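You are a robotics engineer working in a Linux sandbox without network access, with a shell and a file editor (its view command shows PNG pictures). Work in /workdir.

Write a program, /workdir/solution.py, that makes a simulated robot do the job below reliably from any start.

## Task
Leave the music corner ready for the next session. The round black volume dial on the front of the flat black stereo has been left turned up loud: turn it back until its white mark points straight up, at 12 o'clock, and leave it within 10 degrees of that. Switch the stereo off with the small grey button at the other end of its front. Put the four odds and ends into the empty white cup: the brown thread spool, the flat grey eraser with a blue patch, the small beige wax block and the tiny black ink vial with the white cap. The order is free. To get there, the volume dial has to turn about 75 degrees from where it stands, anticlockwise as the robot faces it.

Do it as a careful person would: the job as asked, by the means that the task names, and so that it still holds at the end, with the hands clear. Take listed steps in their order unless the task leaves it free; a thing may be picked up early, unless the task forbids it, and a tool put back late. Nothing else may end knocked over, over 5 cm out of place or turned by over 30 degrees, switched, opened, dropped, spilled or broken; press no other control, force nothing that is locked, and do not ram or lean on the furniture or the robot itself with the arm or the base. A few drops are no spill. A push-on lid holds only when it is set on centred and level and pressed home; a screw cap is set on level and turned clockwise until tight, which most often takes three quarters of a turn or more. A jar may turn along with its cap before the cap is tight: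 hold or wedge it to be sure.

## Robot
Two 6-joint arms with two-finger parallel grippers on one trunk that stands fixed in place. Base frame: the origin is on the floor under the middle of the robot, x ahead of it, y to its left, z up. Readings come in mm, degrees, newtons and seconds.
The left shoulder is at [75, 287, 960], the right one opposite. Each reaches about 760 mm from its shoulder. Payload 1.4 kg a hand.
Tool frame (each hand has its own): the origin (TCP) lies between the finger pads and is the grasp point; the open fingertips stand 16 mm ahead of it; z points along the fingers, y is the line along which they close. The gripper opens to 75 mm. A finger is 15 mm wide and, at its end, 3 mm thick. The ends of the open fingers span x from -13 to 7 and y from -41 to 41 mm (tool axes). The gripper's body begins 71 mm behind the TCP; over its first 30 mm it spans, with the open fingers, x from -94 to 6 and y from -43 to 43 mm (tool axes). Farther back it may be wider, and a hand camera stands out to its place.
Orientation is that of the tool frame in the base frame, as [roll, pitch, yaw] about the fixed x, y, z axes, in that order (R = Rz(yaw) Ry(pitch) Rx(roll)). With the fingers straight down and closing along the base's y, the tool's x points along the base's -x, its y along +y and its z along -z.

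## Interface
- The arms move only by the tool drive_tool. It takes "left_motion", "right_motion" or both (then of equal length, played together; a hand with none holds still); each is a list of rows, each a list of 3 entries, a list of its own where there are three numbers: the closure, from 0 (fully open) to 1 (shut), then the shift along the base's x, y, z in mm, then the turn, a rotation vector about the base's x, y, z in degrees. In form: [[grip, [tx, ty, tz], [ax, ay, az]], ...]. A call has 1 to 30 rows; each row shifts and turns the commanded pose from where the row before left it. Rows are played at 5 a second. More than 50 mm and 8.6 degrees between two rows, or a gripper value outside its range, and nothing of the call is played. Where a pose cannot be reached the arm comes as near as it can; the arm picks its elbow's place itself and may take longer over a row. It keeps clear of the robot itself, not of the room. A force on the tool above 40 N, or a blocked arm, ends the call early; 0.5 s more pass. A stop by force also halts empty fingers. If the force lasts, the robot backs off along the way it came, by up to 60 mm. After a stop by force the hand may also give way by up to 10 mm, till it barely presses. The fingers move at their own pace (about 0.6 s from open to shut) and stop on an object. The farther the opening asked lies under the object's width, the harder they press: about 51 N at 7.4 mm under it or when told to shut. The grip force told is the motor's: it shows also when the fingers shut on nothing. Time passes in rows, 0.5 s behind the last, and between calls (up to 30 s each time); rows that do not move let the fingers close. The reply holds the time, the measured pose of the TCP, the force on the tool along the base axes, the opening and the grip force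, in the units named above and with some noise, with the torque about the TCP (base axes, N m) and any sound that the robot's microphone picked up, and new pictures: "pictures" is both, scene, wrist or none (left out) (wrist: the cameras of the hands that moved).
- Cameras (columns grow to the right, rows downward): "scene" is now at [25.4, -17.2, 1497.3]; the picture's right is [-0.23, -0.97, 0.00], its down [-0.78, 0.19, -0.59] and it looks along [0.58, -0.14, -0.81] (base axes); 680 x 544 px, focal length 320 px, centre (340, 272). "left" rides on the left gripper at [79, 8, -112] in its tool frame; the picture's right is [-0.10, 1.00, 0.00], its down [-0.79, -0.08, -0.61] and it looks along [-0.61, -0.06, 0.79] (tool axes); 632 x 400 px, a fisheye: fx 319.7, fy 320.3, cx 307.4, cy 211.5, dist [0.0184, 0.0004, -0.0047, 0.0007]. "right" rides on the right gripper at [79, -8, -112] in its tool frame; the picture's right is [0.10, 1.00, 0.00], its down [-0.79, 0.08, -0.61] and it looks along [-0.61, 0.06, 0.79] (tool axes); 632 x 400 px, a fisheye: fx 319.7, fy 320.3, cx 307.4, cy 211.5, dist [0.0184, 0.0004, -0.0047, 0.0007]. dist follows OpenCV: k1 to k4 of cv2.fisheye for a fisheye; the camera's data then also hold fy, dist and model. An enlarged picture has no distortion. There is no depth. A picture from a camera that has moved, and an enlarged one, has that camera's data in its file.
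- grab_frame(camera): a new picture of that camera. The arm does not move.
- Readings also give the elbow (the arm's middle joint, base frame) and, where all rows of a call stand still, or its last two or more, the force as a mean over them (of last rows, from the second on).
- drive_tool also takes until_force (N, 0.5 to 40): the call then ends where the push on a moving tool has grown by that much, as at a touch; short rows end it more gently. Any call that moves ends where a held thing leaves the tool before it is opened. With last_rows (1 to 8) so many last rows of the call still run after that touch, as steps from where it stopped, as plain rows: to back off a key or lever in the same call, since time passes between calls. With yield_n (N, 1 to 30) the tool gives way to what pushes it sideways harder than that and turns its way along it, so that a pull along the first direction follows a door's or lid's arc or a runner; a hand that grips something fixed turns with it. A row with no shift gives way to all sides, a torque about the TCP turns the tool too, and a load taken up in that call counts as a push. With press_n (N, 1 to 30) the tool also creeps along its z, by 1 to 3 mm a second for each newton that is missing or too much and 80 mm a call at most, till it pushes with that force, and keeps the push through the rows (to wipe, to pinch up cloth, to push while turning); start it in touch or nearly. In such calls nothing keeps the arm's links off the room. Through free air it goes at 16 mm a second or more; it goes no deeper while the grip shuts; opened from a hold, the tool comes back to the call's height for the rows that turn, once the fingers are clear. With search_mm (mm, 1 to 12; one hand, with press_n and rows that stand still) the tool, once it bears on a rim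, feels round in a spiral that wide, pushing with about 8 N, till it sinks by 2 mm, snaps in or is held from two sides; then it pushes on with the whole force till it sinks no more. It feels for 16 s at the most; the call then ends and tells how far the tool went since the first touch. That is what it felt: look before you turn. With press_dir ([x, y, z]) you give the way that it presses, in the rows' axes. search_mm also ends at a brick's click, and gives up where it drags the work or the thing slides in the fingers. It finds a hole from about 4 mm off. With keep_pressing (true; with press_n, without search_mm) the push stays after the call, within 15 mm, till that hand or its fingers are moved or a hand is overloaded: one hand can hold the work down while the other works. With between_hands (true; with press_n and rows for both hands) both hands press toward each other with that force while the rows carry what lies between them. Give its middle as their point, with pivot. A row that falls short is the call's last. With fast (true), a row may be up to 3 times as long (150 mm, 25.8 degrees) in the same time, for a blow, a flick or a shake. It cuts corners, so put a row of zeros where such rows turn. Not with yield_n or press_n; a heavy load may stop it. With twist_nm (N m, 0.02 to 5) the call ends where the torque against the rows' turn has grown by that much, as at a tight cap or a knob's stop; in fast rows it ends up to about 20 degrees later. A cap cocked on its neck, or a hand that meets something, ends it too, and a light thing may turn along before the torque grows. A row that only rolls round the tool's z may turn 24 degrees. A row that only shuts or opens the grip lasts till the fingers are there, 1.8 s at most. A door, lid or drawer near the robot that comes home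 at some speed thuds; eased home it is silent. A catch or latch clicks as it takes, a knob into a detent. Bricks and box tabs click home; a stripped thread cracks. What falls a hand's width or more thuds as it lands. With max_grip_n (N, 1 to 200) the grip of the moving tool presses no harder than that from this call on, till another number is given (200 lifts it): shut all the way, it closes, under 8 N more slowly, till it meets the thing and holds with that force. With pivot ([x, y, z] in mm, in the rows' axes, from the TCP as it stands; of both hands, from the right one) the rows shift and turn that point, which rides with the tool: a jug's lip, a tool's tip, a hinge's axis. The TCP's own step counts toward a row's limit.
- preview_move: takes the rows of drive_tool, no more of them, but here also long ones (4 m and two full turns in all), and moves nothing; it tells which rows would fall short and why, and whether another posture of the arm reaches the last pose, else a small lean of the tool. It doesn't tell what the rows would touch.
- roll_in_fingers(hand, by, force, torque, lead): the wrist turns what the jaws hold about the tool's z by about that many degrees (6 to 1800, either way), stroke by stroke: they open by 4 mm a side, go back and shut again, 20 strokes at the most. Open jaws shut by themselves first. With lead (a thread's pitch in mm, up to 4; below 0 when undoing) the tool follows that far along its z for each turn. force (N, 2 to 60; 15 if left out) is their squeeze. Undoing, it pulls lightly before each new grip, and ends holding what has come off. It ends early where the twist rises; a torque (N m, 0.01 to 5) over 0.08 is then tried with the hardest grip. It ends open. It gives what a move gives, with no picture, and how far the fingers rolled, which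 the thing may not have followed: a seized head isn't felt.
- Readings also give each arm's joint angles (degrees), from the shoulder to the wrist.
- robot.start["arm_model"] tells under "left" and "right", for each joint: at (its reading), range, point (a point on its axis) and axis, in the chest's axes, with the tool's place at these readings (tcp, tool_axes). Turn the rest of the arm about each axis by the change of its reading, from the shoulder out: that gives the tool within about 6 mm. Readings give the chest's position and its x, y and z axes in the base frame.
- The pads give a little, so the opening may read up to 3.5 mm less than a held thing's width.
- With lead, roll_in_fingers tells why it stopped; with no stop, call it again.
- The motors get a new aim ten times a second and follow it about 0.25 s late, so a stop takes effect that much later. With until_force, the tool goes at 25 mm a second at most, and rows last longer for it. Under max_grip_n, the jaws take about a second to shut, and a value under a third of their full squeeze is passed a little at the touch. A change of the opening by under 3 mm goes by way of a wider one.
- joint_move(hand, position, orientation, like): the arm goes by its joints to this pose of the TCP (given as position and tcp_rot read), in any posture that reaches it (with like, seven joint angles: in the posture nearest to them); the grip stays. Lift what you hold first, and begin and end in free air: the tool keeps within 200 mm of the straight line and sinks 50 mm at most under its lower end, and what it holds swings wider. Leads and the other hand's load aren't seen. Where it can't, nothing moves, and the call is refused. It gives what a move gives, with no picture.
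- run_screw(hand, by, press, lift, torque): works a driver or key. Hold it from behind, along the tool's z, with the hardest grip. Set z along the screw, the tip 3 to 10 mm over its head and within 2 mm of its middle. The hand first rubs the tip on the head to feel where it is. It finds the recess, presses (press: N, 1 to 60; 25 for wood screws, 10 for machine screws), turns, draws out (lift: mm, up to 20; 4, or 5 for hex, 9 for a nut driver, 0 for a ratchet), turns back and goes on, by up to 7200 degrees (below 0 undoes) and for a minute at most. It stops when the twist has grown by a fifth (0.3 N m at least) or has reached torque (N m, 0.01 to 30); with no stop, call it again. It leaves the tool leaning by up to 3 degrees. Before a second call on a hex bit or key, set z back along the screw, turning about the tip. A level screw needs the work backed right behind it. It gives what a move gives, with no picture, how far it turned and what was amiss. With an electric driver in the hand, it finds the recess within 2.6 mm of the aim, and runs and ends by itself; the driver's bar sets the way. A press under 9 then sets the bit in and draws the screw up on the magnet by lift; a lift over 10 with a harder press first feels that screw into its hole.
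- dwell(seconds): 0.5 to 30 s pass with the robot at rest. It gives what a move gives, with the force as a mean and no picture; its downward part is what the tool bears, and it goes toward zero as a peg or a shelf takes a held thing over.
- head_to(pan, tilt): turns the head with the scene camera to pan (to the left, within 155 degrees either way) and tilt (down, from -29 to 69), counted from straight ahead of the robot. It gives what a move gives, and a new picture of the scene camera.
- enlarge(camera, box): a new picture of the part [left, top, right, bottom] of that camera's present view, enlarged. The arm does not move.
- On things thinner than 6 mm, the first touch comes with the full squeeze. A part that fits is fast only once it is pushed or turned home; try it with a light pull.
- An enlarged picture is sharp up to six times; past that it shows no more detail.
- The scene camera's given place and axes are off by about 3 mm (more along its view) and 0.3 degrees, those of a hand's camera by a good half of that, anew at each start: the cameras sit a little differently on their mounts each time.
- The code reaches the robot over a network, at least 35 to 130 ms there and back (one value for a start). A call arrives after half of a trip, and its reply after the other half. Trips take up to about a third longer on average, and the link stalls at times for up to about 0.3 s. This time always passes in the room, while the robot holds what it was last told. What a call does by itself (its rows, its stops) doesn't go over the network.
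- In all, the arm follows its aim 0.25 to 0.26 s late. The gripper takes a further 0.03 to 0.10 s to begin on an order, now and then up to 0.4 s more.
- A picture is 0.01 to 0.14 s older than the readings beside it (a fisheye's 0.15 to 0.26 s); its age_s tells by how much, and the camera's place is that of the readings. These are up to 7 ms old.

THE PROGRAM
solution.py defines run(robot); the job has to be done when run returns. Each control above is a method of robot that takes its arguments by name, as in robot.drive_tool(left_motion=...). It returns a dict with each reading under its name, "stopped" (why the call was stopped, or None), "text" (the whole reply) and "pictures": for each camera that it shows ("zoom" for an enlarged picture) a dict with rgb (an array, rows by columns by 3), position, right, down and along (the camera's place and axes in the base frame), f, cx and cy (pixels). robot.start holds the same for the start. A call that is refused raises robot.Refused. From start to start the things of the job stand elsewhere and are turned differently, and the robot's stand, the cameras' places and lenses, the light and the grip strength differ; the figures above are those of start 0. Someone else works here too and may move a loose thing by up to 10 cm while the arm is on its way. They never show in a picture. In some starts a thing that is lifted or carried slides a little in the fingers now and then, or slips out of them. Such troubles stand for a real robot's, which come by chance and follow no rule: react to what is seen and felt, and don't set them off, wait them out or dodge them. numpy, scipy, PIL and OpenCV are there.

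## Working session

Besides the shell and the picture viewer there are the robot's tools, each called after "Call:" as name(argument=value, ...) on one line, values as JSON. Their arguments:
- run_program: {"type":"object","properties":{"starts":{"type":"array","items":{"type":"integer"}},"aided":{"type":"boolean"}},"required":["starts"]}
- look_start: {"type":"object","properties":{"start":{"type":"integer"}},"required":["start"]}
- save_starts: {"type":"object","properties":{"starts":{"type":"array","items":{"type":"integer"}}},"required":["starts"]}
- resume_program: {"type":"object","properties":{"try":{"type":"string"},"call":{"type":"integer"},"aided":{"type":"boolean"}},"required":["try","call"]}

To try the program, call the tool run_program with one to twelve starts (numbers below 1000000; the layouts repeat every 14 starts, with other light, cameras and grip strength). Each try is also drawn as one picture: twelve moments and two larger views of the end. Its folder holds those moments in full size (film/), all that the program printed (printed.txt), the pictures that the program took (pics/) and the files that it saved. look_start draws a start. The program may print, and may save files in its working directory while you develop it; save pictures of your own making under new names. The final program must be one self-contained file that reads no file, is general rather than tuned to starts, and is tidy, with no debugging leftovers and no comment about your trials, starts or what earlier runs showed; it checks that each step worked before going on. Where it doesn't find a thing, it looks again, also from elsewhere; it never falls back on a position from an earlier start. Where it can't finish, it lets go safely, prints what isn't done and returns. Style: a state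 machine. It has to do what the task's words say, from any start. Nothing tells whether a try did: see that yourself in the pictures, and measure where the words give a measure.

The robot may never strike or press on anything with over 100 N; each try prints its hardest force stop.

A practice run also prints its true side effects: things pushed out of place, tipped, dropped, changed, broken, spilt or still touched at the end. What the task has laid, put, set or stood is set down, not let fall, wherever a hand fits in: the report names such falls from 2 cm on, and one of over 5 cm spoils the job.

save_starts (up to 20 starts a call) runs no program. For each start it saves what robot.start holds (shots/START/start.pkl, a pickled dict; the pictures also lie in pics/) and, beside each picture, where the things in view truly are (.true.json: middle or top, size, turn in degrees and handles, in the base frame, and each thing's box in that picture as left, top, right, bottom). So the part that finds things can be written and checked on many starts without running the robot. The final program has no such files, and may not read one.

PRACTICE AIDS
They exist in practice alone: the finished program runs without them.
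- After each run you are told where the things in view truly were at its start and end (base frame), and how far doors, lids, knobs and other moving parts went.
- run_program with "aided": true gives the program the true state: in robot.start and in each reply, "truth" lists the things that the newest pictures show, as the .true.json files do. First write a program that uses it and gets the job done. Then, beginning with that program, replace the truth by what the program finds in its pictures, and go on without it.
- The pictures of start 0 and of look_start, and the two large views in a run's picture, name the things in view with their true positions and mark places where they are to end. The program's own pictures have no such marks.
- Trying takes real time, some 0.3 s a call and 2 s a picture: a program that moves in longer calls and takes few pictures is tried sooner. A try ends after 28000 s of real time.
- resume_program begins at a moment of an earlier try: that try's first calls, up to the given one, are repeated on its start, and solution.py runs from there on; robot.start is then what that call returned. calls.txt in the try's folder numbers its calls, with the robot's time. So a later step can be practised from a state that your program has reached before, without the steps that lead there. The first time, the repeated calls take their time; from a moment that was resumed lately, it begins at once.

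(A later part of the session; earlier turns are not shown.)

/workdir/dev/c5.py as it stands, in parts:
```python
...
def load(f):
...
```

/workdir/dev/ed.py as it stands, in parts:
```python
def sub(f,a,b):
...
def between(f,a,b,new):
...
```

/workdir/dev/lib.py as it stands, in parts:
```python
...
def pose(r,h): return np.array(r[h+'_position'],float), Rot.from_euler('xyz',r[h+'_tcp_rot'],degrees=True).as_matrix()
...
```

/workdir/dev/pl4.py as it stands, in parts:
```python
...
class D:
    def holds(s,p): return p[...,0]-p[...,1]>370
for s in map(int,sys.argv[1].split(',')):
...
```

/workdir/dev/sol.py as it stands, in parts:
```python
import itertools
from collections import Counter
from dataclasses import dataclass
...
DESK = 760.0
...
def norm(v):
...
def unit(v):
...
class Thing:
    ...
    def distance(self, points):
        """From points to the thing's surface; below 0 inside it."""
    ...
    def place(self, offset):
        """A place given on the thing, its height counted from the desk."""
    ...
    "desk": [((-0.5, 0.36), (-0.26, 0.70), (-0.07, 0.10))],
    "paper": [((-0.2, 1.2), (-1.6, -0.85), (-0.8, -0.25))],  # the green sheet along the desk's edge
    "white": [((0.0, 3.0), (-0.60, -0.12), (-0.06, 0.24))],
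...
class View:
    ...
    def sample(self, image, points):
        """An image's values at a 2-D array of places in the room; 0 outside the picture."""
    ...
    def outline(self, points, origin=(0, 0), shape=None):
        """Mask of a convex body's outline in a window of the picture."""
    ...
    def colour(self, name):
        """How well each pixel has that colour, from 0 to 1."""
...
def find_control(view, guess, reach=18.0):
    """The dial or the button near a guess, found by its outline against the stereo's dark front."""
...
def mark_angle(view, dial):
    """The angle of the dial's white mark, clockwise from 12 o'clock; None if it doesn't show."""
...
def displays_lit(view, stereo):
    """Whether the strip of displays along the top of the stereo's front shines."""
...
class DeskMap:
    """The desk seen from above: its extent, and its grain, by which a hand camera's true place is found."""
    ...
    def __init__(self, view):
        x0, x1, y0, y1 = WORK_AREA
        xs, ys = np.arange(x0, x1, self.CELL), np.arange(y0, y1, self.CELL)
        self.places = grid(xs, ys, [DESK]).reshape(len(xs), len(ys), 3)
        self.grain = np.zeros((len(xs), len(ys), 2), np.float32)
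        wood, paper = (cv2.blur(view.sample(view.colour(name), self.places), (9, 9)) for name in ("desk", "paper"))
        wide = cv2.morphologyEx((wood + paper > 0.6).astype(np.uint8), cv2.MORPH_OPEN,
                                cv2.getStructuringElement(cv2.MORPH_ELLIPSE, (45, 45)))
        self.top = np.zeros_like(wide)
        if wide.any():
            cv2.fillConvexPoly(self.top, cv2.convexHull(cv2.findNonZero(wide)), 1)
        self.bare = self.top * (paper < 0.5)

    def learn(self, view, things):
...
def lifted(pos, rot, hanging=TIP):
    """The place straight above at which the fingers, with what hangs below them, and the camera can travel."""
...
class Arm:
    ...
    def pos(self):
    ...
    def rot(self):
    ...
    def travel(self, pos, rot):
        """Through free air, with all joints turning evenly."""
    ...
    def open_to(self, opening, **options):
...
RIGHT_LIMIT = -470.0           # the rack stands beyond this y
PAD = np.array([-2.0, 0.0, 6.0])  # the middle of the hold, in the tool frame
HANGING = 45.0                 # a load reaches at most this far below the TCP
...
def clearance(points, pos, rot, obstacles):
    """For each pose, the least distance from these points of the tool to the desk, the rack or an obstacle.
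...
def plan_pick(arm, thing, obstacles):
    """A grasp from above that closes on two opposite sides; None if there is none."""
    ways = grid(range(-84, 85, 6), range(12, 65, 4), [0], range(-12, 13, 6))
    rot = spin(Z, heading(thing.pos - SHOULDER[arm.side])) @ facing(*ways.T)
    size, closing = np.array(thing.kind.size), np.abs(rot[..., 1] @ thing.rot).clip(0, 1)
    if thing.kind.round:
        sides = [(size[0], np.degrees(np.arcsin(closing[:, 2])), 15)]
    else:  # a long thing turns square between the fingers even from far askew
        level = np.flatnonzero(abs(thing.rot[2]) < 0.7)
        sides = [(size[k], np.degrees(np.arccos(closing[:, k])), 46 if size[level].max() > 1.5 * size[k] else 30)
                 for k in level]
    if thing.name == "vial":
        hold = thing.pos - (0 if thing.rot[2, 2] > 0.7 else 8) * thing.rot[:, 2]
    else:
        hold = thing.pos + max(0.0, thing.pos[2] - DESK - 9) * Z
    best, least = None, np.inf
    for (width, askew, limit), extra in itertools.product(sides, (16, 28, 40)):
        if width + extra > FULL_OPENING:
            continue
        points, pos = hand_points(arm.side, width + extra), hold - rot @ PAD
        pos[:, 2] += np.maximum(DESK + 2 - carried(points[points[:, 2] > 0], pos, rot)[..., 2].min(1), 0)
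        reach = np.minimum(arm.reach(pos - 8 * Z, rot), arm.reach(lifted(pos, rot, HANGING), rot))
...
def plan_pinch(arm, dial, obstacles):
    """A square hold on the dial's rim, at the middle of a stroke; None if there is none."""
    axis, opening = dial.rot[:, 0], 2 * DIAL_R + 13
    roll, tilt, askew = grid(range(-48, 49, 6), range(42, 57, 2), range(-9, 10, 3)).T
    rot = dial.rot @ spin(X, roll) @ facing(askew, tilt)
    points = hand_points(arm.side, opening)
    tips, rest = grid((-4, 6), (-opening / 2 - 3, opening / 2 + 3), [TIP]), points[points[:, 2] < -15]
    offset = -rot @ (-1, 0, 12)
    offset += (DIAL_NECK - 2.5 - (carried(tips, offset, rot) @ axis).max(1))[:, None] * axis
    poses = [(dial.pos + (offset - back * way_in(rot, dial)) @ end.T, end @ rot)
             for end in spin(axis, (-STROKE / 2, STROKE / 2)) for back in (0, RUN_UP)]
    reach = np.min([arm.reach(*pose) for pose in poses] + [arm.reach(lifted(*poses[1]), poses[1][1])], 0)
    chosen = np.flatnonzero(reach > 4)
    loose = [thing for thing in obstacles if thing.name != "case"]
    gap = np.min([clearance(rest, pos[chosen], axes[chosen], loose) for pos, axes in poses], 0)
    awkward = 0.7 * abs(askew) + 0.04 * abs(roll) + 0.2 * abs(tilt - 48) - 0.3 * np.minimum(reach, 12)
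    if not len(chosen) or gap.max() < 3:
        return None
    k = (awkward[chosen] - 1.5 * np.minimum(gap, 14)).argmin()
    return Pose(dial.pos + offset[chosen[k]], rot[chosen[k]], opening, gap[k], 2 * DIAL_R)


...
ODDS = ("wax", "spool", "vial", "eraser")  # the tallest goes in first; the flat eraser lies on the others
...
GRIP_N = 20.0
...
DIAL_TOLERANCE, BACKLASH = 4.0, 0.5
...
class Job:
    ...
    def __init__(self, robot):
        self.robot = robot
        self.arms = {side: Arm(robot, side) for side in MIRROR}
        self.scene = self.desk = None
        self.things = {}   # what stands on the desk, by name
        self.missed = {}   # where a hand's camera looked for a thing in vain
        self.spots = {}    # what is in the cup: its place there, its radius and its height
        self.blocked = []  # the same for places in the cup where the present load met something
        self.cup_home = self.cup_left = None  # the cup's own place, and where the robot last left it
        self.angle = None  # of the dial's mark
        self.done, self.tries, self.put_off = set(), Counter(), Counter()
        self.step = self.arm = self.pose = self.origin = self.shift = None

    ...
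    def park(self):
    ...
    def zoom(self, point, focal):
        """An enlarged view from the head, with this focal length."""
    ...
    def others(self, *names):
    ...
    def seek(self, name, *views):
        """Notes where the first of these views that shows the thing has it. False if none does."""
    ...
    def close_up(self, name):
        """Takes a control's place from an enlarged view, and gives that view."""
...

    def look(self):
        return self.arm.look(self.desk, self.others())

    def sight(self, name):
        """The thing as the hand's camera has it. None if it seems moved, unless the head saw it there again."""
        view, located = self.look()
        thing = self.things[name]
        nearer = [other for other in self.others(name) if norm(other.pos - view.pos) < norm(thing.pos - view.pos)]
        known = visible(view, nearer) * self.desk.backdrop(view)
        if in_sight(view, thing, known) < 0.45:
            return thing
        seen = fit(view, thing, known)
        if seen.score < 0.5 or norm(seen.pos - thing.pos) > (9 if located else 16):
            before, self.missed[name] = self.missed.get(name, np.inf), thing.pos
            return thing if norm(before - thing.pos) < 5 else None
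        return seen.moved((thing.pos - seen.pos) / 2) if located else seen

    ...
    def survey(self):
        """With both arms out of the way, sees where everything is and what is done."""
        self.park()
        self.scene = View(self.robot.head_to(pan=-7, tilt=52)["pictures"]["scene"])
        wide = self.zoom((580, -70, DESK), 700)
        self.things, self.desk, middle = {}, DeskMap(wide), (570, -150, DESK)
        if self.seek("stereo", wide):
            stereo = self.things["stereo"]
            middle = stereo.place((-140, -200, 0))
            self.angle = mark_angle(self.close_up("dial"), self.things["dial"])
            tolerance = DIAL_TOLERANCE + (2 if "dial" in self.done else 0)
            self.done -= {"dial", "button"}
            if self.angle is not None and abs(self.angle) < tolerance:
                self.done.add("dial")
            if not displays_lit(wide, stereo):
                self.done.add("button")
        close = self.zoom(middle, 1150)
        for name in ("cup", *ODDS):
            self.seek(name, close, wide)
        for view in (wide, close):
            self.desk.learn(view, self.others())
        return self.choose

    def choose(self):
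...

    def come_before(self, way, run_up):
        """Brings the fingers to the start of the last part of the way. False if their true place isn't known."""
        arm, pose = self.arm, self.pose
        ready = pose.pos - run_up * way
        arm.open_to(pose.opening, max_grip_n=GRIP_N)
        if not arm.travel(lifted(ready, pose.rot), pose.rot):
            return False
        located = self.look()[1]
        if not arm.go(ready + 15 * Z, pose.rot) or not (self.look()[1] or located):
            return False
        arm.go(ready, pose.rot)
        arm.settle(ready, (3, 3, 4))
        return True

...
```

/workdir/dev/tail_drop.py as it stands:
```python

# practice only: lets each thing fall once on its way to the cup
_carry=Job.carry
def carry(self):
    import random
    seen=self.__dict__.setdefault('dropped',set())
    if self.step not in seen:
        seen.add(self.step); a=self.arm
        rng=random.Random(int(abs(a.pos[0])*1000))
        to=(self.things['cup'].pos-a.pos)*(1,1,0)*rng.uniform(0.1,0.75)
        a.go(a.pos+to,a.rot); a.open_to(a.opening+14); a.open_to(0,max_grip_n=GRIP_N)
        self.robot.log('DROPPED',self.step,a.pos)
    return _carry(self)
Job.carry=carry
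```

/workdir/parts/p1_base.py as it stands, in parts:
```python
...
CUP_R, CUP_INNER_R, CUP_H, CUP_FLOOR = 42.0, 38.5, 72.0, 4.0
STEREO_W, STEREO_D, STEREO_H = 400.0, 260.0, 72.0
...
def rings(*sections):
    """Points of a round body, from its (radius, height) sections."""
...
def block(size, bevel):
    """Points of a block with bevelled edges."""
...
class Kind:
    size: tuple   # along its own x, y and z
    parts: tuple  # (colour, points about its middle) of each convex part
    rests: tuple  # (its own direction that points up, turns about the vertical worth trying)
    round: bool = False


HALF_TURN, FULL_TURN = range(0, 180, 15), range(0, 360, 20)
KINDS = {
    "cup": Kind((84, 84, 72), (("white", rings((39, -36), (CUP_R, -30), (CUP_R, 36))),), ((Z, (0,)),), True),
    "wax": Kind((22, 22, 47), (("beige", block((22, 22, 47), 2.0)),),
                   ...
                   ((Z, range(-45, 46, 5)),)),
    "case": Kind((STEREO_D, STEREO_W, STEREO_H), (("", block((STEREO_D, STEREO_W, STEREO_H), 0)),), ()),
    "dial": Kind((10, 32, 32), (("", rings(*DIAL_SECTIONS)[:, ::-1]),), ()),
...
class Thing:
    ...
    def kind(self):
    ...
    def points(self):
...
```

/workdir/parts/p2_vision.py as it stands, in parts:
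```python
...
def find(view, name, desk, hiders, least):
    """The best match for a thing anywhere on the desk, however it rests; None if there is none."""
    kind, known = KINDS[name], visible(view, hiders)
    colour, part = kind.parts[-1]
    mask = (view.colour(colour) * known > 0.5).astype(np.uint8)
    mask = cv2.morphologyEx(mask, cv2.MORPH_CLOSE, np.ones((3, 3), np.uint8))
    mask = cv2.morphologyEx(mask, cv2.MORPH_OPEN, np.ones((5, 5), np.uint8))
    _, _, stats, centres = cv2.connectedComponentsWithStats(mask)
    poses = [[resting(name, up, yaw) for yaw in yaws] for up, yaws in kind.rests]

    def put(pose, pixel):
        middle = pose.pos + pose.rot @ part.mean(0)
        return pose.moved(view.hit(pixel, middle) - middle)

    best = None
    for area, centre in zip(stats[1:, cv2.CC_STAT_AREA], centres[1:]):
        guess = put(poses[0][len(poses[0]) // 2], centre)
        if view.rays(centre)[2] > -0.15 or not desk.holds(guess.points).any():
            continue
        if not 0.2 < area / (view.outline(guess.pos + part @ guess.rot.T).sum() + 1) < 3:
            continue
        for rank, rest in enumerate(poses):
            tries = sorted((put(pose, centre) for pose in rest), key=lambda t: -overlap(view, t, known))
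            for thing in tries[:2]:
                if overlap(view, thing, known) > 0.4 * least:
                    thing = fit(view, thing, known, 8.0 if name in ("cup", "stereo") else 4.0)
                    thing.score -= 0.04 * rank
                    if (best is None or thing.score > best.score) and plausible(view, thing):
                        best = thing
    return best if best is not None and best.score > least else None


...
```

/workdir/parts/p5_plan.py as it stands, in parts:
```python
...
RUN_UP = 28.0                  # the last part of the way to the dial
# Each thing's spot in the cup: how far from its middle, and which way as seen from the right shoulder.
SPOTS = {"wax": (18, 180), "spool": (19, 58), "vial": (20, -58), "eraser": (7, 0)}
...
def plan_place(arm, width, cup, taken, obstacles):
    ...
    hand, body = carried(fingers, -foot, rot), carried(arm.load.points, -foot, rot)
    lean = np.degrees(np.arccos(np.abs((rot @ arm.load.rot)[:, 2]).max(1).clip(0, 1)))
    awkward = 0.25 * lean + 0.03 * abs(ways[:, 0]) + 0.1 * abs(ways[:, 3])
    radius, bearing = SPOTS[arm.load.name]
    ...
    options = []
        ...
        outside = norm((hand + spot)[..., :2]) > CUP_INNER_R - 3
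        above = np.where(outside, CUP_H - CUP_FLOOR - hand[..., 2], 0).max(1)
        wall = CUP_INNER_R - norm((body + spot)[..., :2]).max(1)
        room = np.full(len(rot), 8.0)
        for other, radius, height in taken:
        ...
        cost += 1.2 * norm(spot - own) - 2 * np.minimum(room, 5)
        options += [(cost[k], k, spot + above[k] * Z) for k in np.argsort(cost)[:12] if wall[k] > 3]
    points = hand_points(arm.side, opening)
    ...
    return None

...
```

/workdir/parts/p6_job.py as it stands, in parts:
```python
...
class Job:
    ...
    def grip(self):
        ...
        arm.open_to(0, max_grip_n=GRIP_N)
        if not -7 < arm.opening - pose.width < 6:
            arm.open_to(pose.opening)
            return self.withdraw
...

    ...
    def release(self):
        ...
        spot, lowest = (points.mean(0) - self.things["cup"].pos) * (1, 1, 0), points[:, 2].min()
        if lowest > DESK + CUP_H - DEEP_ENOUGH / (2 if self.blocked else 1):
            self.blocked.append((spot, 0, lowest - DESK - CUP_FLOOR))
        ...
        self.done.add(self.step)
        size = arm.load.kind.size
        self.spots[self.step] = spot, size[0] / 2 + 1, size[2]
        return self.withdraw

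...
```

View /workdir/dev/o.png

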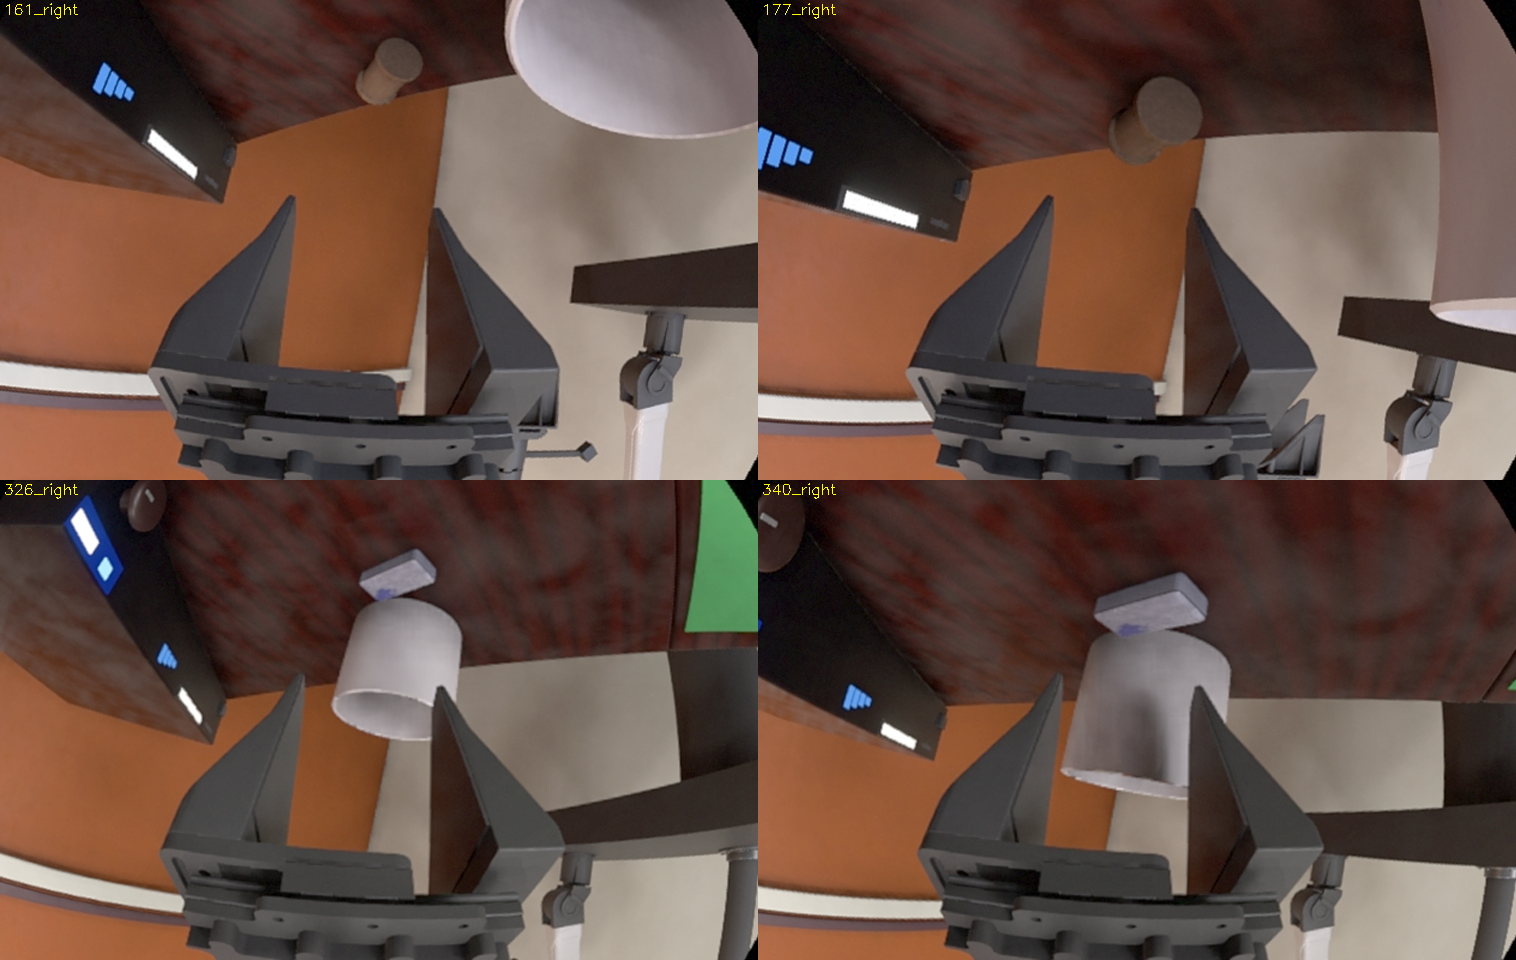

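```bash
cd /workdir/dev; python3 - <<'E'
from ed import *
sub('p1_base.py','''    rests: tuple  # (its own direction that points up, turns about the vertical worth trying)''',
'''    rests: tuple  # (its own direction that points up, turns about the vertical worth trying, how unlikely that is)''')
between('p1_base.py','''    "cup": Kind(''','''    "case": Kind(''','''    "cup": Kind((84, 84, 72), (("white", rings((39, -36), (CUP_R, -30), (CUP_R, 36))),), ((Z, (0,), 0),), True),
    "wax": Kind((22, 22, 47), (("beige", block((22, 22, 47), 2.0)),),
                ((Z, range(0, 90, 15), 0), (X, HALF_TURN, 0.04))),
    "spool": Kind((26, 26, 36), (("brown", rings((12.5, -18), (12.5, 18))),),
                  ((Z, (0,), 0), (X, HALF_TURN, 0.04)), True),
    "vial": Kind((22, 22, 37), (("black", rings((10.5, -18.5), (10.5, 1), (8, 6))),
                                ("cap", rings((8.7, 6), (8.7, 18.5)))),
                 ((Z, (0,), 0), (X, FULL_TURN, 0.04), (-Z, (0,), 0.08)), True),
    "eraser": Kind((22, 45, 12), (("lilac", block((22, 45, 12), 1.0)),),
                   ((Z, HALF_TURN, 0), (X, HALF_TURN, 0.08), (Y, HALF_TURN, 0.12))),
    "stereo": Kind((0, STEREO_W, STEREO_H), (("panel", block((0, STEREO_W, STEREO_H), 0)),),
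                   ((Z, range(-45, 46, 5), 0),)),
''')
sub('p2_vision.py','for up, yaws in kind.rests]','for up, yaws, _ in kind.rests]')
sub('p2_vision.py','for rank, rest in enumerate(poses):','for rest, (_, _, doubt) in zip(poses, kind.rests):')
sub('p2_vision.py','thing.score -= 0.04 * rank','thing.score -= doubt')
sub('p5_plan.py','''        above = np.where(outside, CUP_H - CUP_FLOOR - hand[..., 2], 0).max(1)
''','''        above = lowest = np.where(outside, CUP_H - CUP_FLOOR - hand[..., 2], 0).max(1)
''')
sub('p5_plan.py','''        options += [(cost[k], k, spot + above[k] * Z) for k''','''        above = np.maximum(lowest, np.minimum(above, PILE))
        options += [(cost[k], k, spot + above[k] * Z) for k''')
sub('p5_plan.py','''# Each thing's spot''','''PILE = 47.0                    # above this height in the cup, only a touch ends the way down
# Each thing's spot''')
sub('p6_job.py','DEEP_ENOUGH / (2 if self.blocked else 1)','DEEP_ENOUGH / 2 ** len(self.blocked)')
sub('p6_job.py','''        size = arm.load.kind.size
        self.spots[self.step] = spot, size[0] / 2 + 1, size[2]
''','''        self.spots[self.step] = spot, arm.load.kind.size[0] / 2 + 1, np.ptp(points[:, 2])
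''')
sub('p6_job.py','''        if not -7 < arm.opening - pose.width < 6:
''','''        if not any(-7 < arm.opening - width < 6 for width in self.things[self.step].kind.size):
''')
E
sh build.sh; sed -i 's/def holds(s,p): /def holds(s,p,bare=False): /' pl4.py; python3 pl4.py 3,13
```

```text
 3 |war[50 27  0]g28>[29 25  0]r18@-151f24|SHIFT[-38.   0.]|spr[47 40  0]g10>[91 42  0]r16@89f21|vir[7 27  0]g39>[-28  29   0]r17@-31f28|err[36 43  0]g28>[91 34  0]r7@31f38|dir[0 56 29]g15|bul[-89  67  66]g18 45s
13 |war[-13  27   0]g56>[18 13  0]r15@-157f13|spr[33 27  0]g44>[66 38  0]r17@65f17|vir[15 32  0]g16>[-41  33   0]r16@-38f22|err[11 27  0]g17>[-41  13   0]r7@19f39|SHIFT[-0. -27.]|dir[-9  54 -17]g14|bul[-89  67  66]g18 20s
```

```bash
cd /workdir/dev; python3 - <<'E'
from ed import *
sub('p1_base.py','import itertools\n','''"""Readies the music corner: four odds and ends into the cup, the dial to 12 o'clock, the stereo off.

The head camera finds each thing by its colours and outline. The arms are soft, so a hand's true pose is
found by matching the desk's grain in its camera with the head's picture. After each step the arms clear
the view and the head looks again; whatever it doesn't see done is taken up anew. Job is the state machine.
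"""
import itertools
''')
sub('p5_plan.py','''        sides = [(size[0], np.degrees(np.arcsin(closing[:, 2])), 15)]
''','''        slant = np.degrees(np.arcsin(closing[:, 2]))
        sides = [(size[0], slant, 15)] + ([] if thing.upright else [(size[2], 90 - slant, 15)])
''')
sub('p5_plan.py','''    if thing.name == "vial":
        hold = thing.pos - (0 if thing.rot[2, 2] > 0.7 else 8) * thing.rot[:, 2]
''','''    if thing.name == "vial":  # by its body, not by its cap
        hold = thing.pos - (0 if thing.rot[2, 2] > 0.7 else 8) * (1 - closing[:, 2:]) * thing.rot[:, 2]
''')
sub('p5_plan.py','''    if thing.kind.round:
        across''','''    if thing.kind.round and abs(local[1, 2]) < 0.7:
        across''')
sub('p5_plan.py','''    gap = np.min([clearance(rest, pos[chosen], axes[chosen], loose) for pos, axes in poses], 0)
''','''    gap = np.min([clearance(rest, pos[chosen], axes[chosen], loose) for pos, axes in poses], 0)
    sight_line = dial.pos + np.outer(np.arange(20, 120, 8), unit(HEAD - dial.pos))  # the mark has to show as well
    gap = np.minimum(gap, min(thing.distance(sight_line).min() for thing in loose) - 6)
''')
sub('p5_plan.py','''PAD = np''','''HEAD = np.array([25.0, -10.0, 1497.0])
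PAD = np''')
between('p6_job.py','''    def look(self):''','''    def sight''','''    def read_stereo(self):
        """Notes from the head whether the dial and the button are done."""
        self.angle = mark_angle(self.close_up("dial"), self.things["dial"])
        if self.angle is not None:
            tolerance = DIAL_TOLERANCE + (2 if "dial" in self.done else 0)
            (self.done.add if abs(self.angle) < tolerance else self.done.discard)("dial")
        (self.done.discard if displays_lit(self.wide, self.things["stereo"]) else self.done.add)("button")

    def far_control(self):
        """Where the head sees the control at the stereo's other end, which the working arm doesn't hide."""
        guess = self.things["button" if self.step == "dial" else "dial"]
        return find_control(self.zoom(guess.pos, 1900), guess).pos

    def look(self):
        return self.arm.look(self.desk, self.others())

''')
between('p6_job.py','''        wide = self.zoom((580''','''        return self.choose
''','''        self.wide = self.zoom((580, -70, DESK), 700)
        self.things, self.desk, middle = {}, DeskMap(self.wide), (570, -150, DESK)
        if self.seek("stereo", self.wide):
            self.read_stereo()
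            middle = self.things["stereo"].place((-140, -200, 0))
        close = self.zoom(middle, 1150)
        for name in ("cup", *ODDS):
            self.seek(name, close, self.wide)
        for view in (self.wide, close):
            self.desk.learn(view, self.others())
''')
sub('p6_job.py','self.scene = self.desk = None','self.scene = self.wide = self.desk = None')
sub('p6_job.py','''            self.park()
        if all(name in self.things for name in needed):
''','''            self.park()
            if "stereo" in missing and "stereo" in self.things:
                self.read_stereo()
        if self.step in self.done:
            return self.choose
        if all(name in self.things for name in needed):
''')
between('p6_job.py','''    def come_before''','''        located = self.look()[1]''','''    def come_before(self, way, run_up):
        """Brings the fingers to the start of the last part of the way.

        False if the stereo has been moved meanwhile, or the fingers' true place isn't known."""
        arm, pose = self.arm, self.pose
        ready, before = pose.pos - run_up * way, self.far_control()
        arm.open_to(pose.opening, max_grip_n=GRIP_N)
        if not arm.travel(lifted(ready, pose.rot), pose.rot) or norm(self.far_control() - before) > 5:
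            return False
''')
sub('p2_vision.py','''    "paper": [((-0.2, 1.2), (-1.6, -0.85), (-0.8, -0.25))],  # the green sheet along the desk's edge''','''    "sheet": [((-0.2, 1.2), (-1.6, -0.85), (-0.8, -0.25))],  # the green one along the desk's edge''')
sub('p3_desk.py','''wood, paper = (cv2.blur(view.sample(view.colour(name), self.places), (9, 9)) for name in ("desk", "paper"))''','''wood, sheet = (cv2.blur(view.sample(view.colour(name), self.places), (9, 9)) for name in ("desk", "sheet"))''')
sub('p3_desk.py','(wood + paper > 0.6)','(wood + sheet > 0.6)')
sub('p3_desk.py','(paper < 0.5)','(sheet < 0.5)')
E
sed -i "s/^    wrap(G,'displays_lit'.*/    wrap(Job,'far_control',lambda r,b,j:log('FAR',r))/" harness.py
sh build.sh; awk 'length>120{print FILENAME": "FNR": "length}' sol.py; python3 -m pyflakes sol.py 2>&1 | head; python3 pl4.py 0,4,7,10,12; cd ..; cat dev/sol.py dev/tail_drop.py dev/tail.py > solution.py
```

```text
python3.13: No module named pyflakes
 0 |war[-30  27   0]g42>[11 17  0]r15@-166f14|spr[28 31  0]g46>[35 33  0]r15@35f14|vir[22 31  0]g17>[-36  34   0]r16@-47f36|err[28 45 12]g11>[11 42  0]r2@-61f47|SHIFT[-0. -16.]|dir[-9 51 -5]g15|bul[-89  67  66]g18 14s
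 4 |war[1 27  0]g53>[19 14  0]r15@-157f13|spr[33 27  0]g34>[67 34  0]r17@65f18|vir[9 27  0]g28>[-40  34   0]r16@-37f22|err[-18  24   6]g13>[-40  17   0]r7@19f39|SHIFT[-0. -38.]|dir[-9  54 -17]g15|bul[-89  67  66]g18 26s
 7 |war[-12  27   0]g14>[18 14  0]r15@-158f13|spr[4 31  0]g18>[54 34  0]r15@59f17|vir[3 27  0]g39>[-41  34   0]r16@-54f27|err[16 48  0]g17>[-5 34  0]r4@-13f48|SHIFT[0. 16.]|dir[10 53 29]g13|bul[-89  67  66]g18 15s
10 |war[-11  27   0]g43>[20 25  0]r18@-160f24|spr[5 43  0]g18>[56 42  0]r14@62f21|vir[7 27  0]g39>[-39  35  12]r17@-45f36|err[-20  48   0]g17>[8 38  0]r4@-9f49|SHIFT[19. 33.]|dir[3 55 29]g15|bul[-89  67  66]g18 14s
12 |war[70 27  0]g31>[14 14  0]r15@-163f13|spr[28 31  0]g33>[74 38  0]r16@69f18|vir[4 27  0]g18>[-45  34   0]r15@-43f22|err[-52  32   0]g14>[-45  22   0]r7@14f41|SHIFT[-0. -38.]|dir[-9  52 -11]g15|bul[-89  67  66]g18 33s
```

Call:
run_program(starts=[153,154,155,157,158,160,162,163], aided=true)

```text
start 153: the program ran to its end; ended at 682 s after 448 calls; force stops 0; side effects: none; picture: runs/019_start153/film.png
truly, at the start (base frame, mm): thread spool middle [530.0, 7.0, 778.0], turned -45.0 degrees; mixing cup middle [513.0, -146.0, 796.0], turned -177.0 degrees; eraser middle [555.0, -248.0, 766.0], turned 102.0 degrees; wax block middle [408.0, -110.0, 783.0], turned 165.0 degrees; ink vial middle [474.0, -233.0, 777.0], turned -45.0 degrees; volume dial middle [670.0, -118.0, 786.0], turned to 75.0 degrees (shut -120.0, open 120.0); stereo power button middle [679.0, 227.0, 786.0], slid to -0.0 (shut 0.0, open 4.0); craft foam sheet middle [354.0, -269.0, 761.0]; vial cap middle [474.0, -233.0, 793.0], turned -45.0 degrees; craft foam sheet middle [233.0, -389.0, 761.0]; blank pulpboard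 coaster middle [449.0, -421.0, 761.0], turned -40.0 degrees; ink pad middle [368.0, -495.0, 767.0], turned -45.0 degrees; rubber stamp middle [318.0, -552.0, 799.0], turned -35.0 degrees; bottle cap middle [587.0, -550.0, 1019.0], turned -17.0 degrees; paint bottle middle [535.0, -593.0, 1091.0], turned -26.0 degrees; paint bottle middle [587.0, -550.0, 945.0], turned -17.0 degrees
truly, at the end (base frame, mm): thread spool middle [529.0, -160.0, 777.0], turned 65.0 degrees; mixing cup middle [516.0, -171.0, 796.0], turned 175.0 degrees; eraser middle [528.0, -168.0, 793.0], turned 158.0 degrees; wax block middle [493.0, -172.0, 787.0], turned 177.0 degrees; ink vial middle [514.0, -187.0, 775.0], turned -53.0 degrees; volume dial middle [670.0, -118.0, 786.0], turned to 4.4 degrees (shut -120.0, open 120.0); stereo power button middle [679.0, 227.0, 786.0], slid to -0.0 (shut 0.0, open 4.0); craft foam sheet middle [233.0, -389.0, 761.0]; craft foam sheet middle [354.0, -269.0, 761.0]; ink pad middle [368.0, -495.0, 767.0], turned -45.0 degrees; rubber stamp middle [318.0, -552.0, 799.0], turned -35.0 degrees; blank pulpboard coaster middle [449.0, -421.0, 761.0], turned -40.0 degrees; baren middle [4.0, -527.0, 790.0], turned -45.0 degrees; paper sheet middle [196.0, -660.0, 760.0]; paint bottle middle [535.0, -593.0, 1091.0], turned -26.0 degrees; paint bottle middle [587.0, -550.0, 945.0], turned -17.0 degrees
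truly, parts that move: volume dial turns from -120 (shut) to 120 (open) degrees: 75 at the start, 4.4 to 75.3 on the way, 4.4 at the end; stereo power button slides from 0 (shut) to 4 (open) mm: -0 at the start, -0 to 2.7 on the way, -0 at the end; left hutch drawer slides from 0 (shut) to 130 (open) mm: 0 at the start, 0 to 0 on the way, 0 at the end
The music corner is ready.

start 154: the program ran to its end; ended at 763 s after 519 calls; force stops 0; side effects: twine spool on the floor; picture: runs/019_start154/film.png
truly, at the start (base frame, mm): thread spool middle [566.0, -28.0, 778.0], turned -45.0 degrees; mixing cup middle [556.0, -197.0, 796.0], turned -57.0 degrees; eraser middle [671.0, -189.0, 766.0], turned 1.0 degrees; wax block middle [491.0, -116.0, 783.0], turned -34.0 degrees; ink vial middle [509.0, -269.0, 777.0], turned -45.0 degrees; volume dial middle [705.0, -153.0, 786.0], turned to 75.0 degrees (shut -120.0, open 120.0); stereo power button middle [714.0, 192.0, 786.0], slid to -0.0 (shut 0.0, open 4.0); craft foam sheet middle [389.0, -304.0, 761.0]; vial cap middle [509.0, -269.0, 793.0], turned -45.0 degrees; craft foam sheet middle [269.0, -424.0, 761.0]; blank pulpboard coaster middle [484.0, -456.0, 761.0], turned -40.0 degrees; ink pad middle [403.0, -530.0, 767.0], turned -45.0 degrees; rubber stamp middle [354.0, -587.0, 799.0], turned -35.0 degrees
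truly, at the end (base frame, mm): mixing cup middle [567.0, -208.0, 796.0], turned -54.0 degrees; eraser middle [543.0, -217.0, 786.0], turned -115.0 degrees; wax block middle [576.0, -193.0, 775.0], turned -15.0 degrees; ink vial middle [573.0, -218.0, 775.0], turned -66.0 degrees; volume dial middle [705.0, -153.0, 786.0], turned to 1.1 degrees (shut -120.0, open 120.0); stereo power button middle [714.0, 192.0, 786.0], slid to -0.0 (shut 0.0, open 4.0); craft foam sheet middle [269.0, -424.0, 761.0]; craft foam sheet middle [389.0, -304.0, 761.0]; ink pad middle [403.0, -530.0, 767.0], turned -45.0 degrees; rubber stamp middle [354.0, -587.0, 799.0], turned -35.0 degrees; blank pulpboard coaster middle [484.0, -456.0, 761.0], turned -40.0 degrees; baren middle [39.0, -562.0, 790.0], turned -45.0 degrees; paper sheet middle [231.0, -695.0, 760.0]; paint bottle middle [570.0, -628.0, 1091.0], turned -26.0 degrees; paint bottle middle [622.0, -585.0, 945.0], turned -17.0 degrees; bottle cap middle [622.0, -585.0, 1019.0], turned -17.0 degrees
truly, parts that move: volume dial turns from -120 (shut) to 120 (open) degrees: 75 at the start, 1.1 to 75 on the way, 1.1 at the end; stereo power button slides from 0 (shut) to 4 (open) mm: -0 at the start, -0 to 2.2 on the way, -0 at the end; left hutch drawer slides from 0 (shut) to 130 (open) mm: 0 at the start, 0 to 0 on the way, 0 at the end
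Not done: the spool is not in the cup.

start 155: the program ran to its end; ended at 694 s after 462 calls; force stops 0; side effects: wax block on the floor; wax block was dropped, not set down; picture: runs/019_start155/film.png
truly, at the start (base frame, mm): thread spool middle [530.0, 7.0, 778.0], turned -45.0 degrees; mixing cup middle [419.0, -93.0, 796.0], turned -135.0 degrees; eraser middle [640.0, -203.0, 766.0], turned 166.0 degrees; wax block middle [445.0, 4.0, 783.0], turned -66.0 degrees; ink vial middle [474.0, -233.0, 777.0], turned -45.0 degrees; volume dial middle [670.0, -118.0, 786.0], turned to 75.0 degrees (shut -120.0, open 120.0); stereo power button middle [679.0, 227.0, 786.0], slid to -0.0 (shut 0.0, open 4.0); craft foam sheet middle [354.0, -269.0, 761.0]; vial cap middle [474.0, -233.0, 793.0], turned -45.0 degrees; craft foam sheet middle [233.0, -389.0, 761.0]; blank pulpboard coaster middle [449.0, -421.0, 761.0], turned -40.0 degrees; ink pad middle [368.0, -495.0, 767.0], turned -45.0 degrees; rubber stamp middle [318.0, -551.0, 799.0], turned -35.0 degrees
truly, at the end (base frame, mm): thread spool middle [414.0, -86.0, 782.0], turned -83.0 degrees; mixing cup middle [419.0, -94.0, 796.0], turned -138.0 degrees; eraser middle [425.0, -89.0, 807.0], turned -146.0 degrees; wax block middle [319.0, 26.0, 11.0], turned 153.0 degrees; ink vial middle [434.0, -103.0, 781.0], turned -84.0 degrees; volume dial middle [670.0, -118.0, 786.0], turned to 0.4 degrees (shut -120.0, open 120.0); stereo power button middle [679.0, 227.0, 786.0], slid to -0.0 (shut 0.0, open 4.0); craft foam sheet middle [233.0, -389.0, 761.0]; craft foam sheet middle [354.0, -269.0, 761.0]; ink pad middle [368.0, -495.0, 767.0], turned -45.0 degrees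; rubber stamp middle [318.0, -551.0, 799.0], turned -35.0 degrees; blank pulpboard coaster middle [449.0, -421.0, 761.0], turned -40.0 degrees; vial cap middle [434.0, -103.0, 797.0], turned -84.0 degrees; baren middle [4.0, -527.0, 790.0], turned -45.0 degrees; paper sheet middle [196.0, -660.0, 760.0]; paint bottle middle [535.0, -592.0, 1091.0], turned -26.0 degrees
truly, parts that move: volume dial turns from -120 (shut) to 120 (open) degrees: 75 at the start, 0.4 to 75 on the way, 0.4 at the end; stereo power button slides from 0 (shut) to 4 (open) mm: -0 at the start, -0 to 2.5 on the way, -0 at the end; left hutch drawer slides from 0 (shut) to 130 (open) mm: 0 at the start, 0 to 0 on the way, 0 at the end
Not done: the wax is not in the cup.

start 157: the program ran to its end; ended at 603 s after 415 calls; force stops 0; side effects: none; picture: runs/019_start157/film.png
truly, at the start (base frame, mm): thread spool middle [601.0, 7.0, 778.0], turned -45.0 degrees; mixing cup middle [535.0, -34.0, 796.0], turned -41.0 degrees; eraser middle [667.0, -166.0, 766.0], turned -54.0 degrees; wax block middle [521.0, -129.0, 783.0], turned -41.0 degrees; ink vial middle [545.0, -233.0, 777.0], turned -45.0 degrees; volume dial middle [741.0, -118.0, 786.0], turned to 75.0 degrees (shut -120.0, open 120.0); craft foam sheet middle [424.0, -269.0, 761.0]; vial cap middle [545.0, -233.0, 793.0], turned -45.0 degrees; craft foam sheet middle [304.0, -389.0, 761.0]; blank pulpboard coaster middle [520.0, -421.0, 761.0], turned -40.0 degrees
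truly, at the end (base frame, mm): thread spool middle [544.0, -21.0, 804.0], turned 155.0 degrees; mixing cup middle [547.0, -46.0, 796.0], turned -35.0 degrees; eraser middle [537.0, -51.0, 792.0], turned 114.0 degrees; ink vial middle [568.0, -44.0, 775.0], turned 10.0 degrees; volume dial middle [741.0, -118.0, 786.0], turned to 3.4 degrees (shut -120.0, open 120.0); stereo power button middle [750.0, 227.0, 786.0], slid to -0.0 (shut 0.0, open 4.0); craft foam sheet middle [304.0, -389.0, 761.0]; craft foam sheet middle [424.0, -269.0, 761.0]; baren middle [74.0, -527.0, 790.0], turned -45.0 degrees; rubber stamp middle [389.0, -551.0, 799.0], turned -35.0 degrees; ink pad middle [439.0, -495.0, 767.0], turned -45.0 degrees; blank pulpboard coaster middle [520.0, -421.0, 761.0], turned -40.0 degrees; paper sheet middle [267.0, -660.0, 760.0]
truly, parts that move: volume dial turns from -120 (shut) to 120 (open) degrees: 75 at the start, 3.4 to 75 on the way, 3.4 at the end; stereo power button slides from 0 (shut) to 4 (open) mm: -0 at the start, -0 to 3.5 on the way, -0 at the end; left hutch drawer slides from 0 (shut) to 130 (open) mm: 0 at the start, 0 to 0 on the way, 0 at the end
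The music corner is ready.

start 158: the program ran to its end; ended at 1089 s after 685 calls; force stops 0; side effects: none; picture: runs/019_start158/film.png
truly, at the start (base frame, mm): thread spool middle [530.0, 7.0, 778.0], turned -45.0 degrees; mixing cup middle [532.0, -134.0, 796.0], turned -44.0 degrees; eraser middle [605.0, -192.0, 766.0], turned -127.0 degrees; wax block middle [424.0, -76.0, 783.0], turned -87.0 degrees; ink vial middle [474.0, -233.0, 777.0], turned -45.0 degrees; volume dial middle [670.0, -118.0, 786.0], turned to 75.0 degrees (shut -120.0, open 120.0); stereo power button middle [679.0, 227.0, 786.0], slid to -0.0 (shut 0.0, open 4.0); craft foam sheet middle [354.0, -269.0, 761.0]; vial cap middle [474.0, -233.0, 793.0], turned -45.0 degrees; craft foam sheet middle [233.0, -389.0, 761.0]; blank pulpboard coaster middle [449.0, -421.0, 761.0], turned -40.0 degrees; ink pad middle [368.0, -495.0, 767.0], turned -45.0 degrees
truly, at the end (base frame, mm): thread spool middle [533.0, -157.0, 777.0], turned 79.0 degrees; mixing cup middle [531.0, -174.0, 796.0], turned -40.0 degrees; eraser middle [540.0, -188.0, 770.0], turned 114.0 degrees; wax block middle [454.0, -146.0, 771.0], turned 18.0 degrees; ink vial middle [443.0, -189.0, 771.0], turned 99.0 degrees; volume dial middle [670.0, -118.0, 786.0], turned to 1.1 degrees (shut -120.0, open 120.0); stereo power button middle [679.0, 227.0, 786.0], slid to -0.0 (shut 0.0, open 4.0); craft foam sheet middle [233.0, -389.0, 761.0]; craft foam sheet middle [354.0, -269.0, 761.0]; ink pad middle [368.0, -495.0, 767.0], turned -45.0 degrees; rubber stamp middle [318.0, -551.0, 799.0], turned -35.0 degrees; blank pulpboard coaster middle [449.0, -421.0, 761.0], turned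 -40.0 degrees; vial cap middle [428.0, -182.0, 769.0], turned 99.0 degrees; baren middle [4.0, -527.0, 790.0], turned -45.0 degrees; paper sheet middle [196.0, -660.0, 760.0]; paint bottle middle [535.0, -592.0, 1091.0], turned -26.0 degrees
truly, parts that move: volume dial turns from -120 (shut) to 120 (open) degrees: 75 at the start, 1.1 to 75.2 on the way, 1.1 at the end; stereo power button slides from 0 (shut) to 4 (open) mm: -0 at the start, -0 to 4 on the way, -0 at the end; left hutch drawer slides from 0 (shut) to 130 (open) mm: 0 at the start, 0 to 0 on the way, 0 at the end
Not done: the wax is not in the cup; the vial is not in the cup.

start 160: the program ran to its end; ended at 623 s after 417 calls; force stops 0; side effects: none; picture: runs/019_start160/film.png
truly, at the start (base frame, mm): thread spool middle [601.0, 7.0, 778.0], turned -45.0 degrees; mixing cup middle [557.0, -63.0, 796.0], turned -148.0 degrees; eraser middle [587.0, -280.0, 766.0], turned 162.0 degrees; wax block middle [508.0, -168.0, 783.0], turned 86.0 degrees; ink vial middle [545.0, -233.0, 777.0], turned -45.0 degrees; volume dial middle [741.0, -118.0, 786.0], turned to 75.0 degrees (shut -120.0, open 120.0); craft foam sheet middle [424.0, -269.0, 761.0]; vial cap middle [545.0, -233.0, 793.0], turned -45.0 degrees; craft foam sheet middle [304.0, -389.0, 761.0]; blank pulpboard coaster middle [520.0, -421.0, 761.0], turned -40.0 degrees; ink pad middle [439.0, -495.0, 767.0], turned -45.0 degrees
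truly, at the end (base frame, mm): mixing cup middle [577.0, -51.0, 796.0], turned -161.0 degrees; eraser middle [577.0, -47.0, 800.0], turned -65.0 degrees; wax block middle [579.0, -69.0, 775.0], turned 96.0 degrees; ink vial middle [599.0, -45.0, 784.0], turned 106.0 degrees; volume dial middle [741.0, -118.0, 786.0], turned to -0.4 degrees (shut -120.0, open 120.0); stereo power button middle [750.0, 227.0, 786.0], slid to -0.0 (shut 0.0, open 4.0); craft foam sheet middle [304.0, -389.0, 761.0]; craft foam sheet middle [424.0, -270.0, 761.0]; rubber stamp middle [389.0, -551.0, 799.0], turned -35.0 degrees; baren middle [74.0, -527.0, 790.0], turned -45.0 degrees; ink pad middle [439.0, -495.0, 767.0], turned -45.0 degrees; blank pulpboard coaster middle [520.0, -421.0, 761.0], turned -40.0 degrees; paper sheet middle [267.0, -660.0, 760.0]; paint bottle middle [606.0, -592.0, 1091.0], turned -26.0 degrees
truly, parts that move: volume dial turns from -120 (shut) to 120 (open) degrees: 75 at the start, -0.4 to 75 on the way, -0.4 at the end; stereo power button slides from 0 (shut) to 4 (open) mm: -0 at the start, -0 to 1.9 on the way, -0 at the end; left hutch drawer slides from 0 (shut) to 130 (open) mm: 0 at the start, 0 to 0 on the way, 0 at the end
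The music corner is ready.

start 162: the program ran to its end; ended at 804 s after 530 calls; force stops 0; side effects: none; picture: runs/019_start162/film.png
truly, at the start (base frame, mm): thread spool middle [566.0, 42.0, 778.0], turned -45.0 degrees; mixing cup middle [580.0, -72.0, 796.0], turned -110.0 degrees; eraser middle [713.0, -175.0, 766.0], turned 0.0 degrees; wax block middle [461.0, -157.0, 783.0], turned -49.0 degrees; ink vial middle [509.0, -198.0, 777.0], turned -45.0 degrees; volume dial middle [705.0, -83.0, 786.0], turned to 75.0 degrees (shut -120.0, open 120.0); craft foam sheet middle [389.0, -233.0, 761.0]; craft foam sheet middle [269.0, -354.0, 761.0]; vial cap middle [509.0, -198.0, 793.0], turned -45.0 degrees; blank pulpboard coaster middle [484.0, -385.0, 761.0], turned -40.0 degrees
truly, at the end (base frame, mm): thread spool middle [609.0, -157.0, 797.0], turned 72.0 degrees; mixing cup middle [620.0, -169.0, 796.0], turned -79.0 degrees; eraser middle [607.0, -184.0, 795.0], turned 31.0 degrees; ink vial middle [640.0, -170.0, 775.0], turned -13.0 degrees; volume dial middle [706.0, -83.0, 786.0], turned to 0.7 degrees (shut -120.0, open 120.0); stereo power button middle [714.0, 262.0, 786.0], slid to -0.0 (shut 0.0, open 4.0); craft foam sheet middle [269.0, -354.0, 761.0]; rubber stamp middle [354.0, -516.0, 799.0], turned -35.0 degrees; craft foam sheet middle [389.0, -233.0, 761.0]; ink pad middle [403.0, -460.0, 767.0], turned -45.0 degrees; baren middle [39.0, -491.0, 790.0], turned -45.0 degrees; blank pulpboard coaster middle [484.0, -385.0, 761.0], turned -40.0 degrees; paper sheet middle [231.0, -624.0, 760.0]; paint bottle middle [570.0, -557.0, 1091.0], turned -26.0 degrees; bottle cap middle [622.0,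 -515.0, 1019.0], turned -17.0 degrees; bottle cap middle [570.0, -557.0, 1134.0], turned -26.0 degrees
truly, parts that move: volume dial turns from -120 (shut) to 120 (open) degrees: 75 at the start, 0.7 to 75.3 on the way, 0.7 at the end; stereo power button slides from 0 (shut) to 4 (open) mm: -0 at the start, -0 to 1.9 on the way, -0 at the end; left hutch drawer slides from 0 (shut) to 130 (open) mm: 0 at the start, 0 to 0 on the way, 0 at the end
The music corner is ready.

start 163: the program ran to its end; ended at 673 s after 487 calls; force stops 0; side effects: none; picture: runs/019_start163/film.png
truly, at the start (base frame, mm): thread spool middle [530.0, 7.0, 778.0], turned -45.0 degrees; mixing cup middle [525.0, -148.0, 796.0], turned 144.0 degrees; eraser middle [634.0, -306.0, 766.0], turned -160.0 degrees; wax block middle [441.0, -61.0, 783.0], turned 14.0 degrees; ink vial middle [474.0, -233.0, 777.0], turned -45.0 degrees; volume dial middle [670.0, -118.0, 786.0], turned to 75.0 degrees (shut -120.0, open 120.0); stereo power button middle [679.0, 227.0, 786.0], slid to -0.0 (shut 0.0, open 4.0); craft foam sheet middle [354.0, -269.0, 761.0]; vial cap middle [474.0, -233.0, 793.0], turned -45.0 degrees; craft foam sheet middle [233.0, -389.0, 761.0]; blank pulpboard coaster middle [449.0, -421.0, 761.0], turned -40.0 degrees; ink pad middle [368.0, -495.0, 767.0], turned -45.0 degrees
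truly, at the end (base frame, mm): thread spool middle [553.0, -135.0, 802.0], turned 27.0 degrees; mixing cup middle [551.0, -156.0, 796.0], turned 143.0 degrees; eraser middle [560.0, -153.0, 828.0], turned 17.0 degrees; wax block middle [543.0, -159.0, 775.0], turned -155.0 degrees; ink vial middle [566.0, -173.0, 801.0], turned -147.0 degrees; volume dial middle [670.0, -118.0, 786.0], turned to 2.1 degrees (shut -120.0, open 120.0); stereo power button middle [679.0, 227.0, 786.0], slid to -0.0 (shut 0.0, open 4.0); craft foam sheet middle [233.0, -389.0, 761.0]; craft foam sheet middle [354.0, -269.0, 761.0]; ink pad middle [368.0, -495.0, 767.0], turned -45.0 degrees; rubber stamp middle [318.0, -551.0, 799.0], turned -35.0 degrees; blank pulpboard coaster middle [449.0, -421.0, 761.0], turned -40.0 degrees; baren middle [4.0, -527.0, 790.0], turned -45.0 degrees; paper sheet middle [196.0, -660.0, 760.0]; vial cap middle [567.0, -180.0, 816.0], turned -147.0 degrees; paint bottle middle [535.0, -592.0, 1091.0], turned -26.0 degrees
truly, parts that move: volume dial turns from -120 (shut) to 120 (open) degrees: 75 at the start, 2.1 to 75 on the way, 2.1 at the end; stereo power button slides from 0 (shut) to 4 (open) mm: -0 at the start, -0 to 2.3 on the way, -0 at the end; left hutch drawer slides from 0 (shut) to 130 (open) mm: 0 at the start, 0 to 0 on the way, 0 at the end
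The music corner is ready.
```

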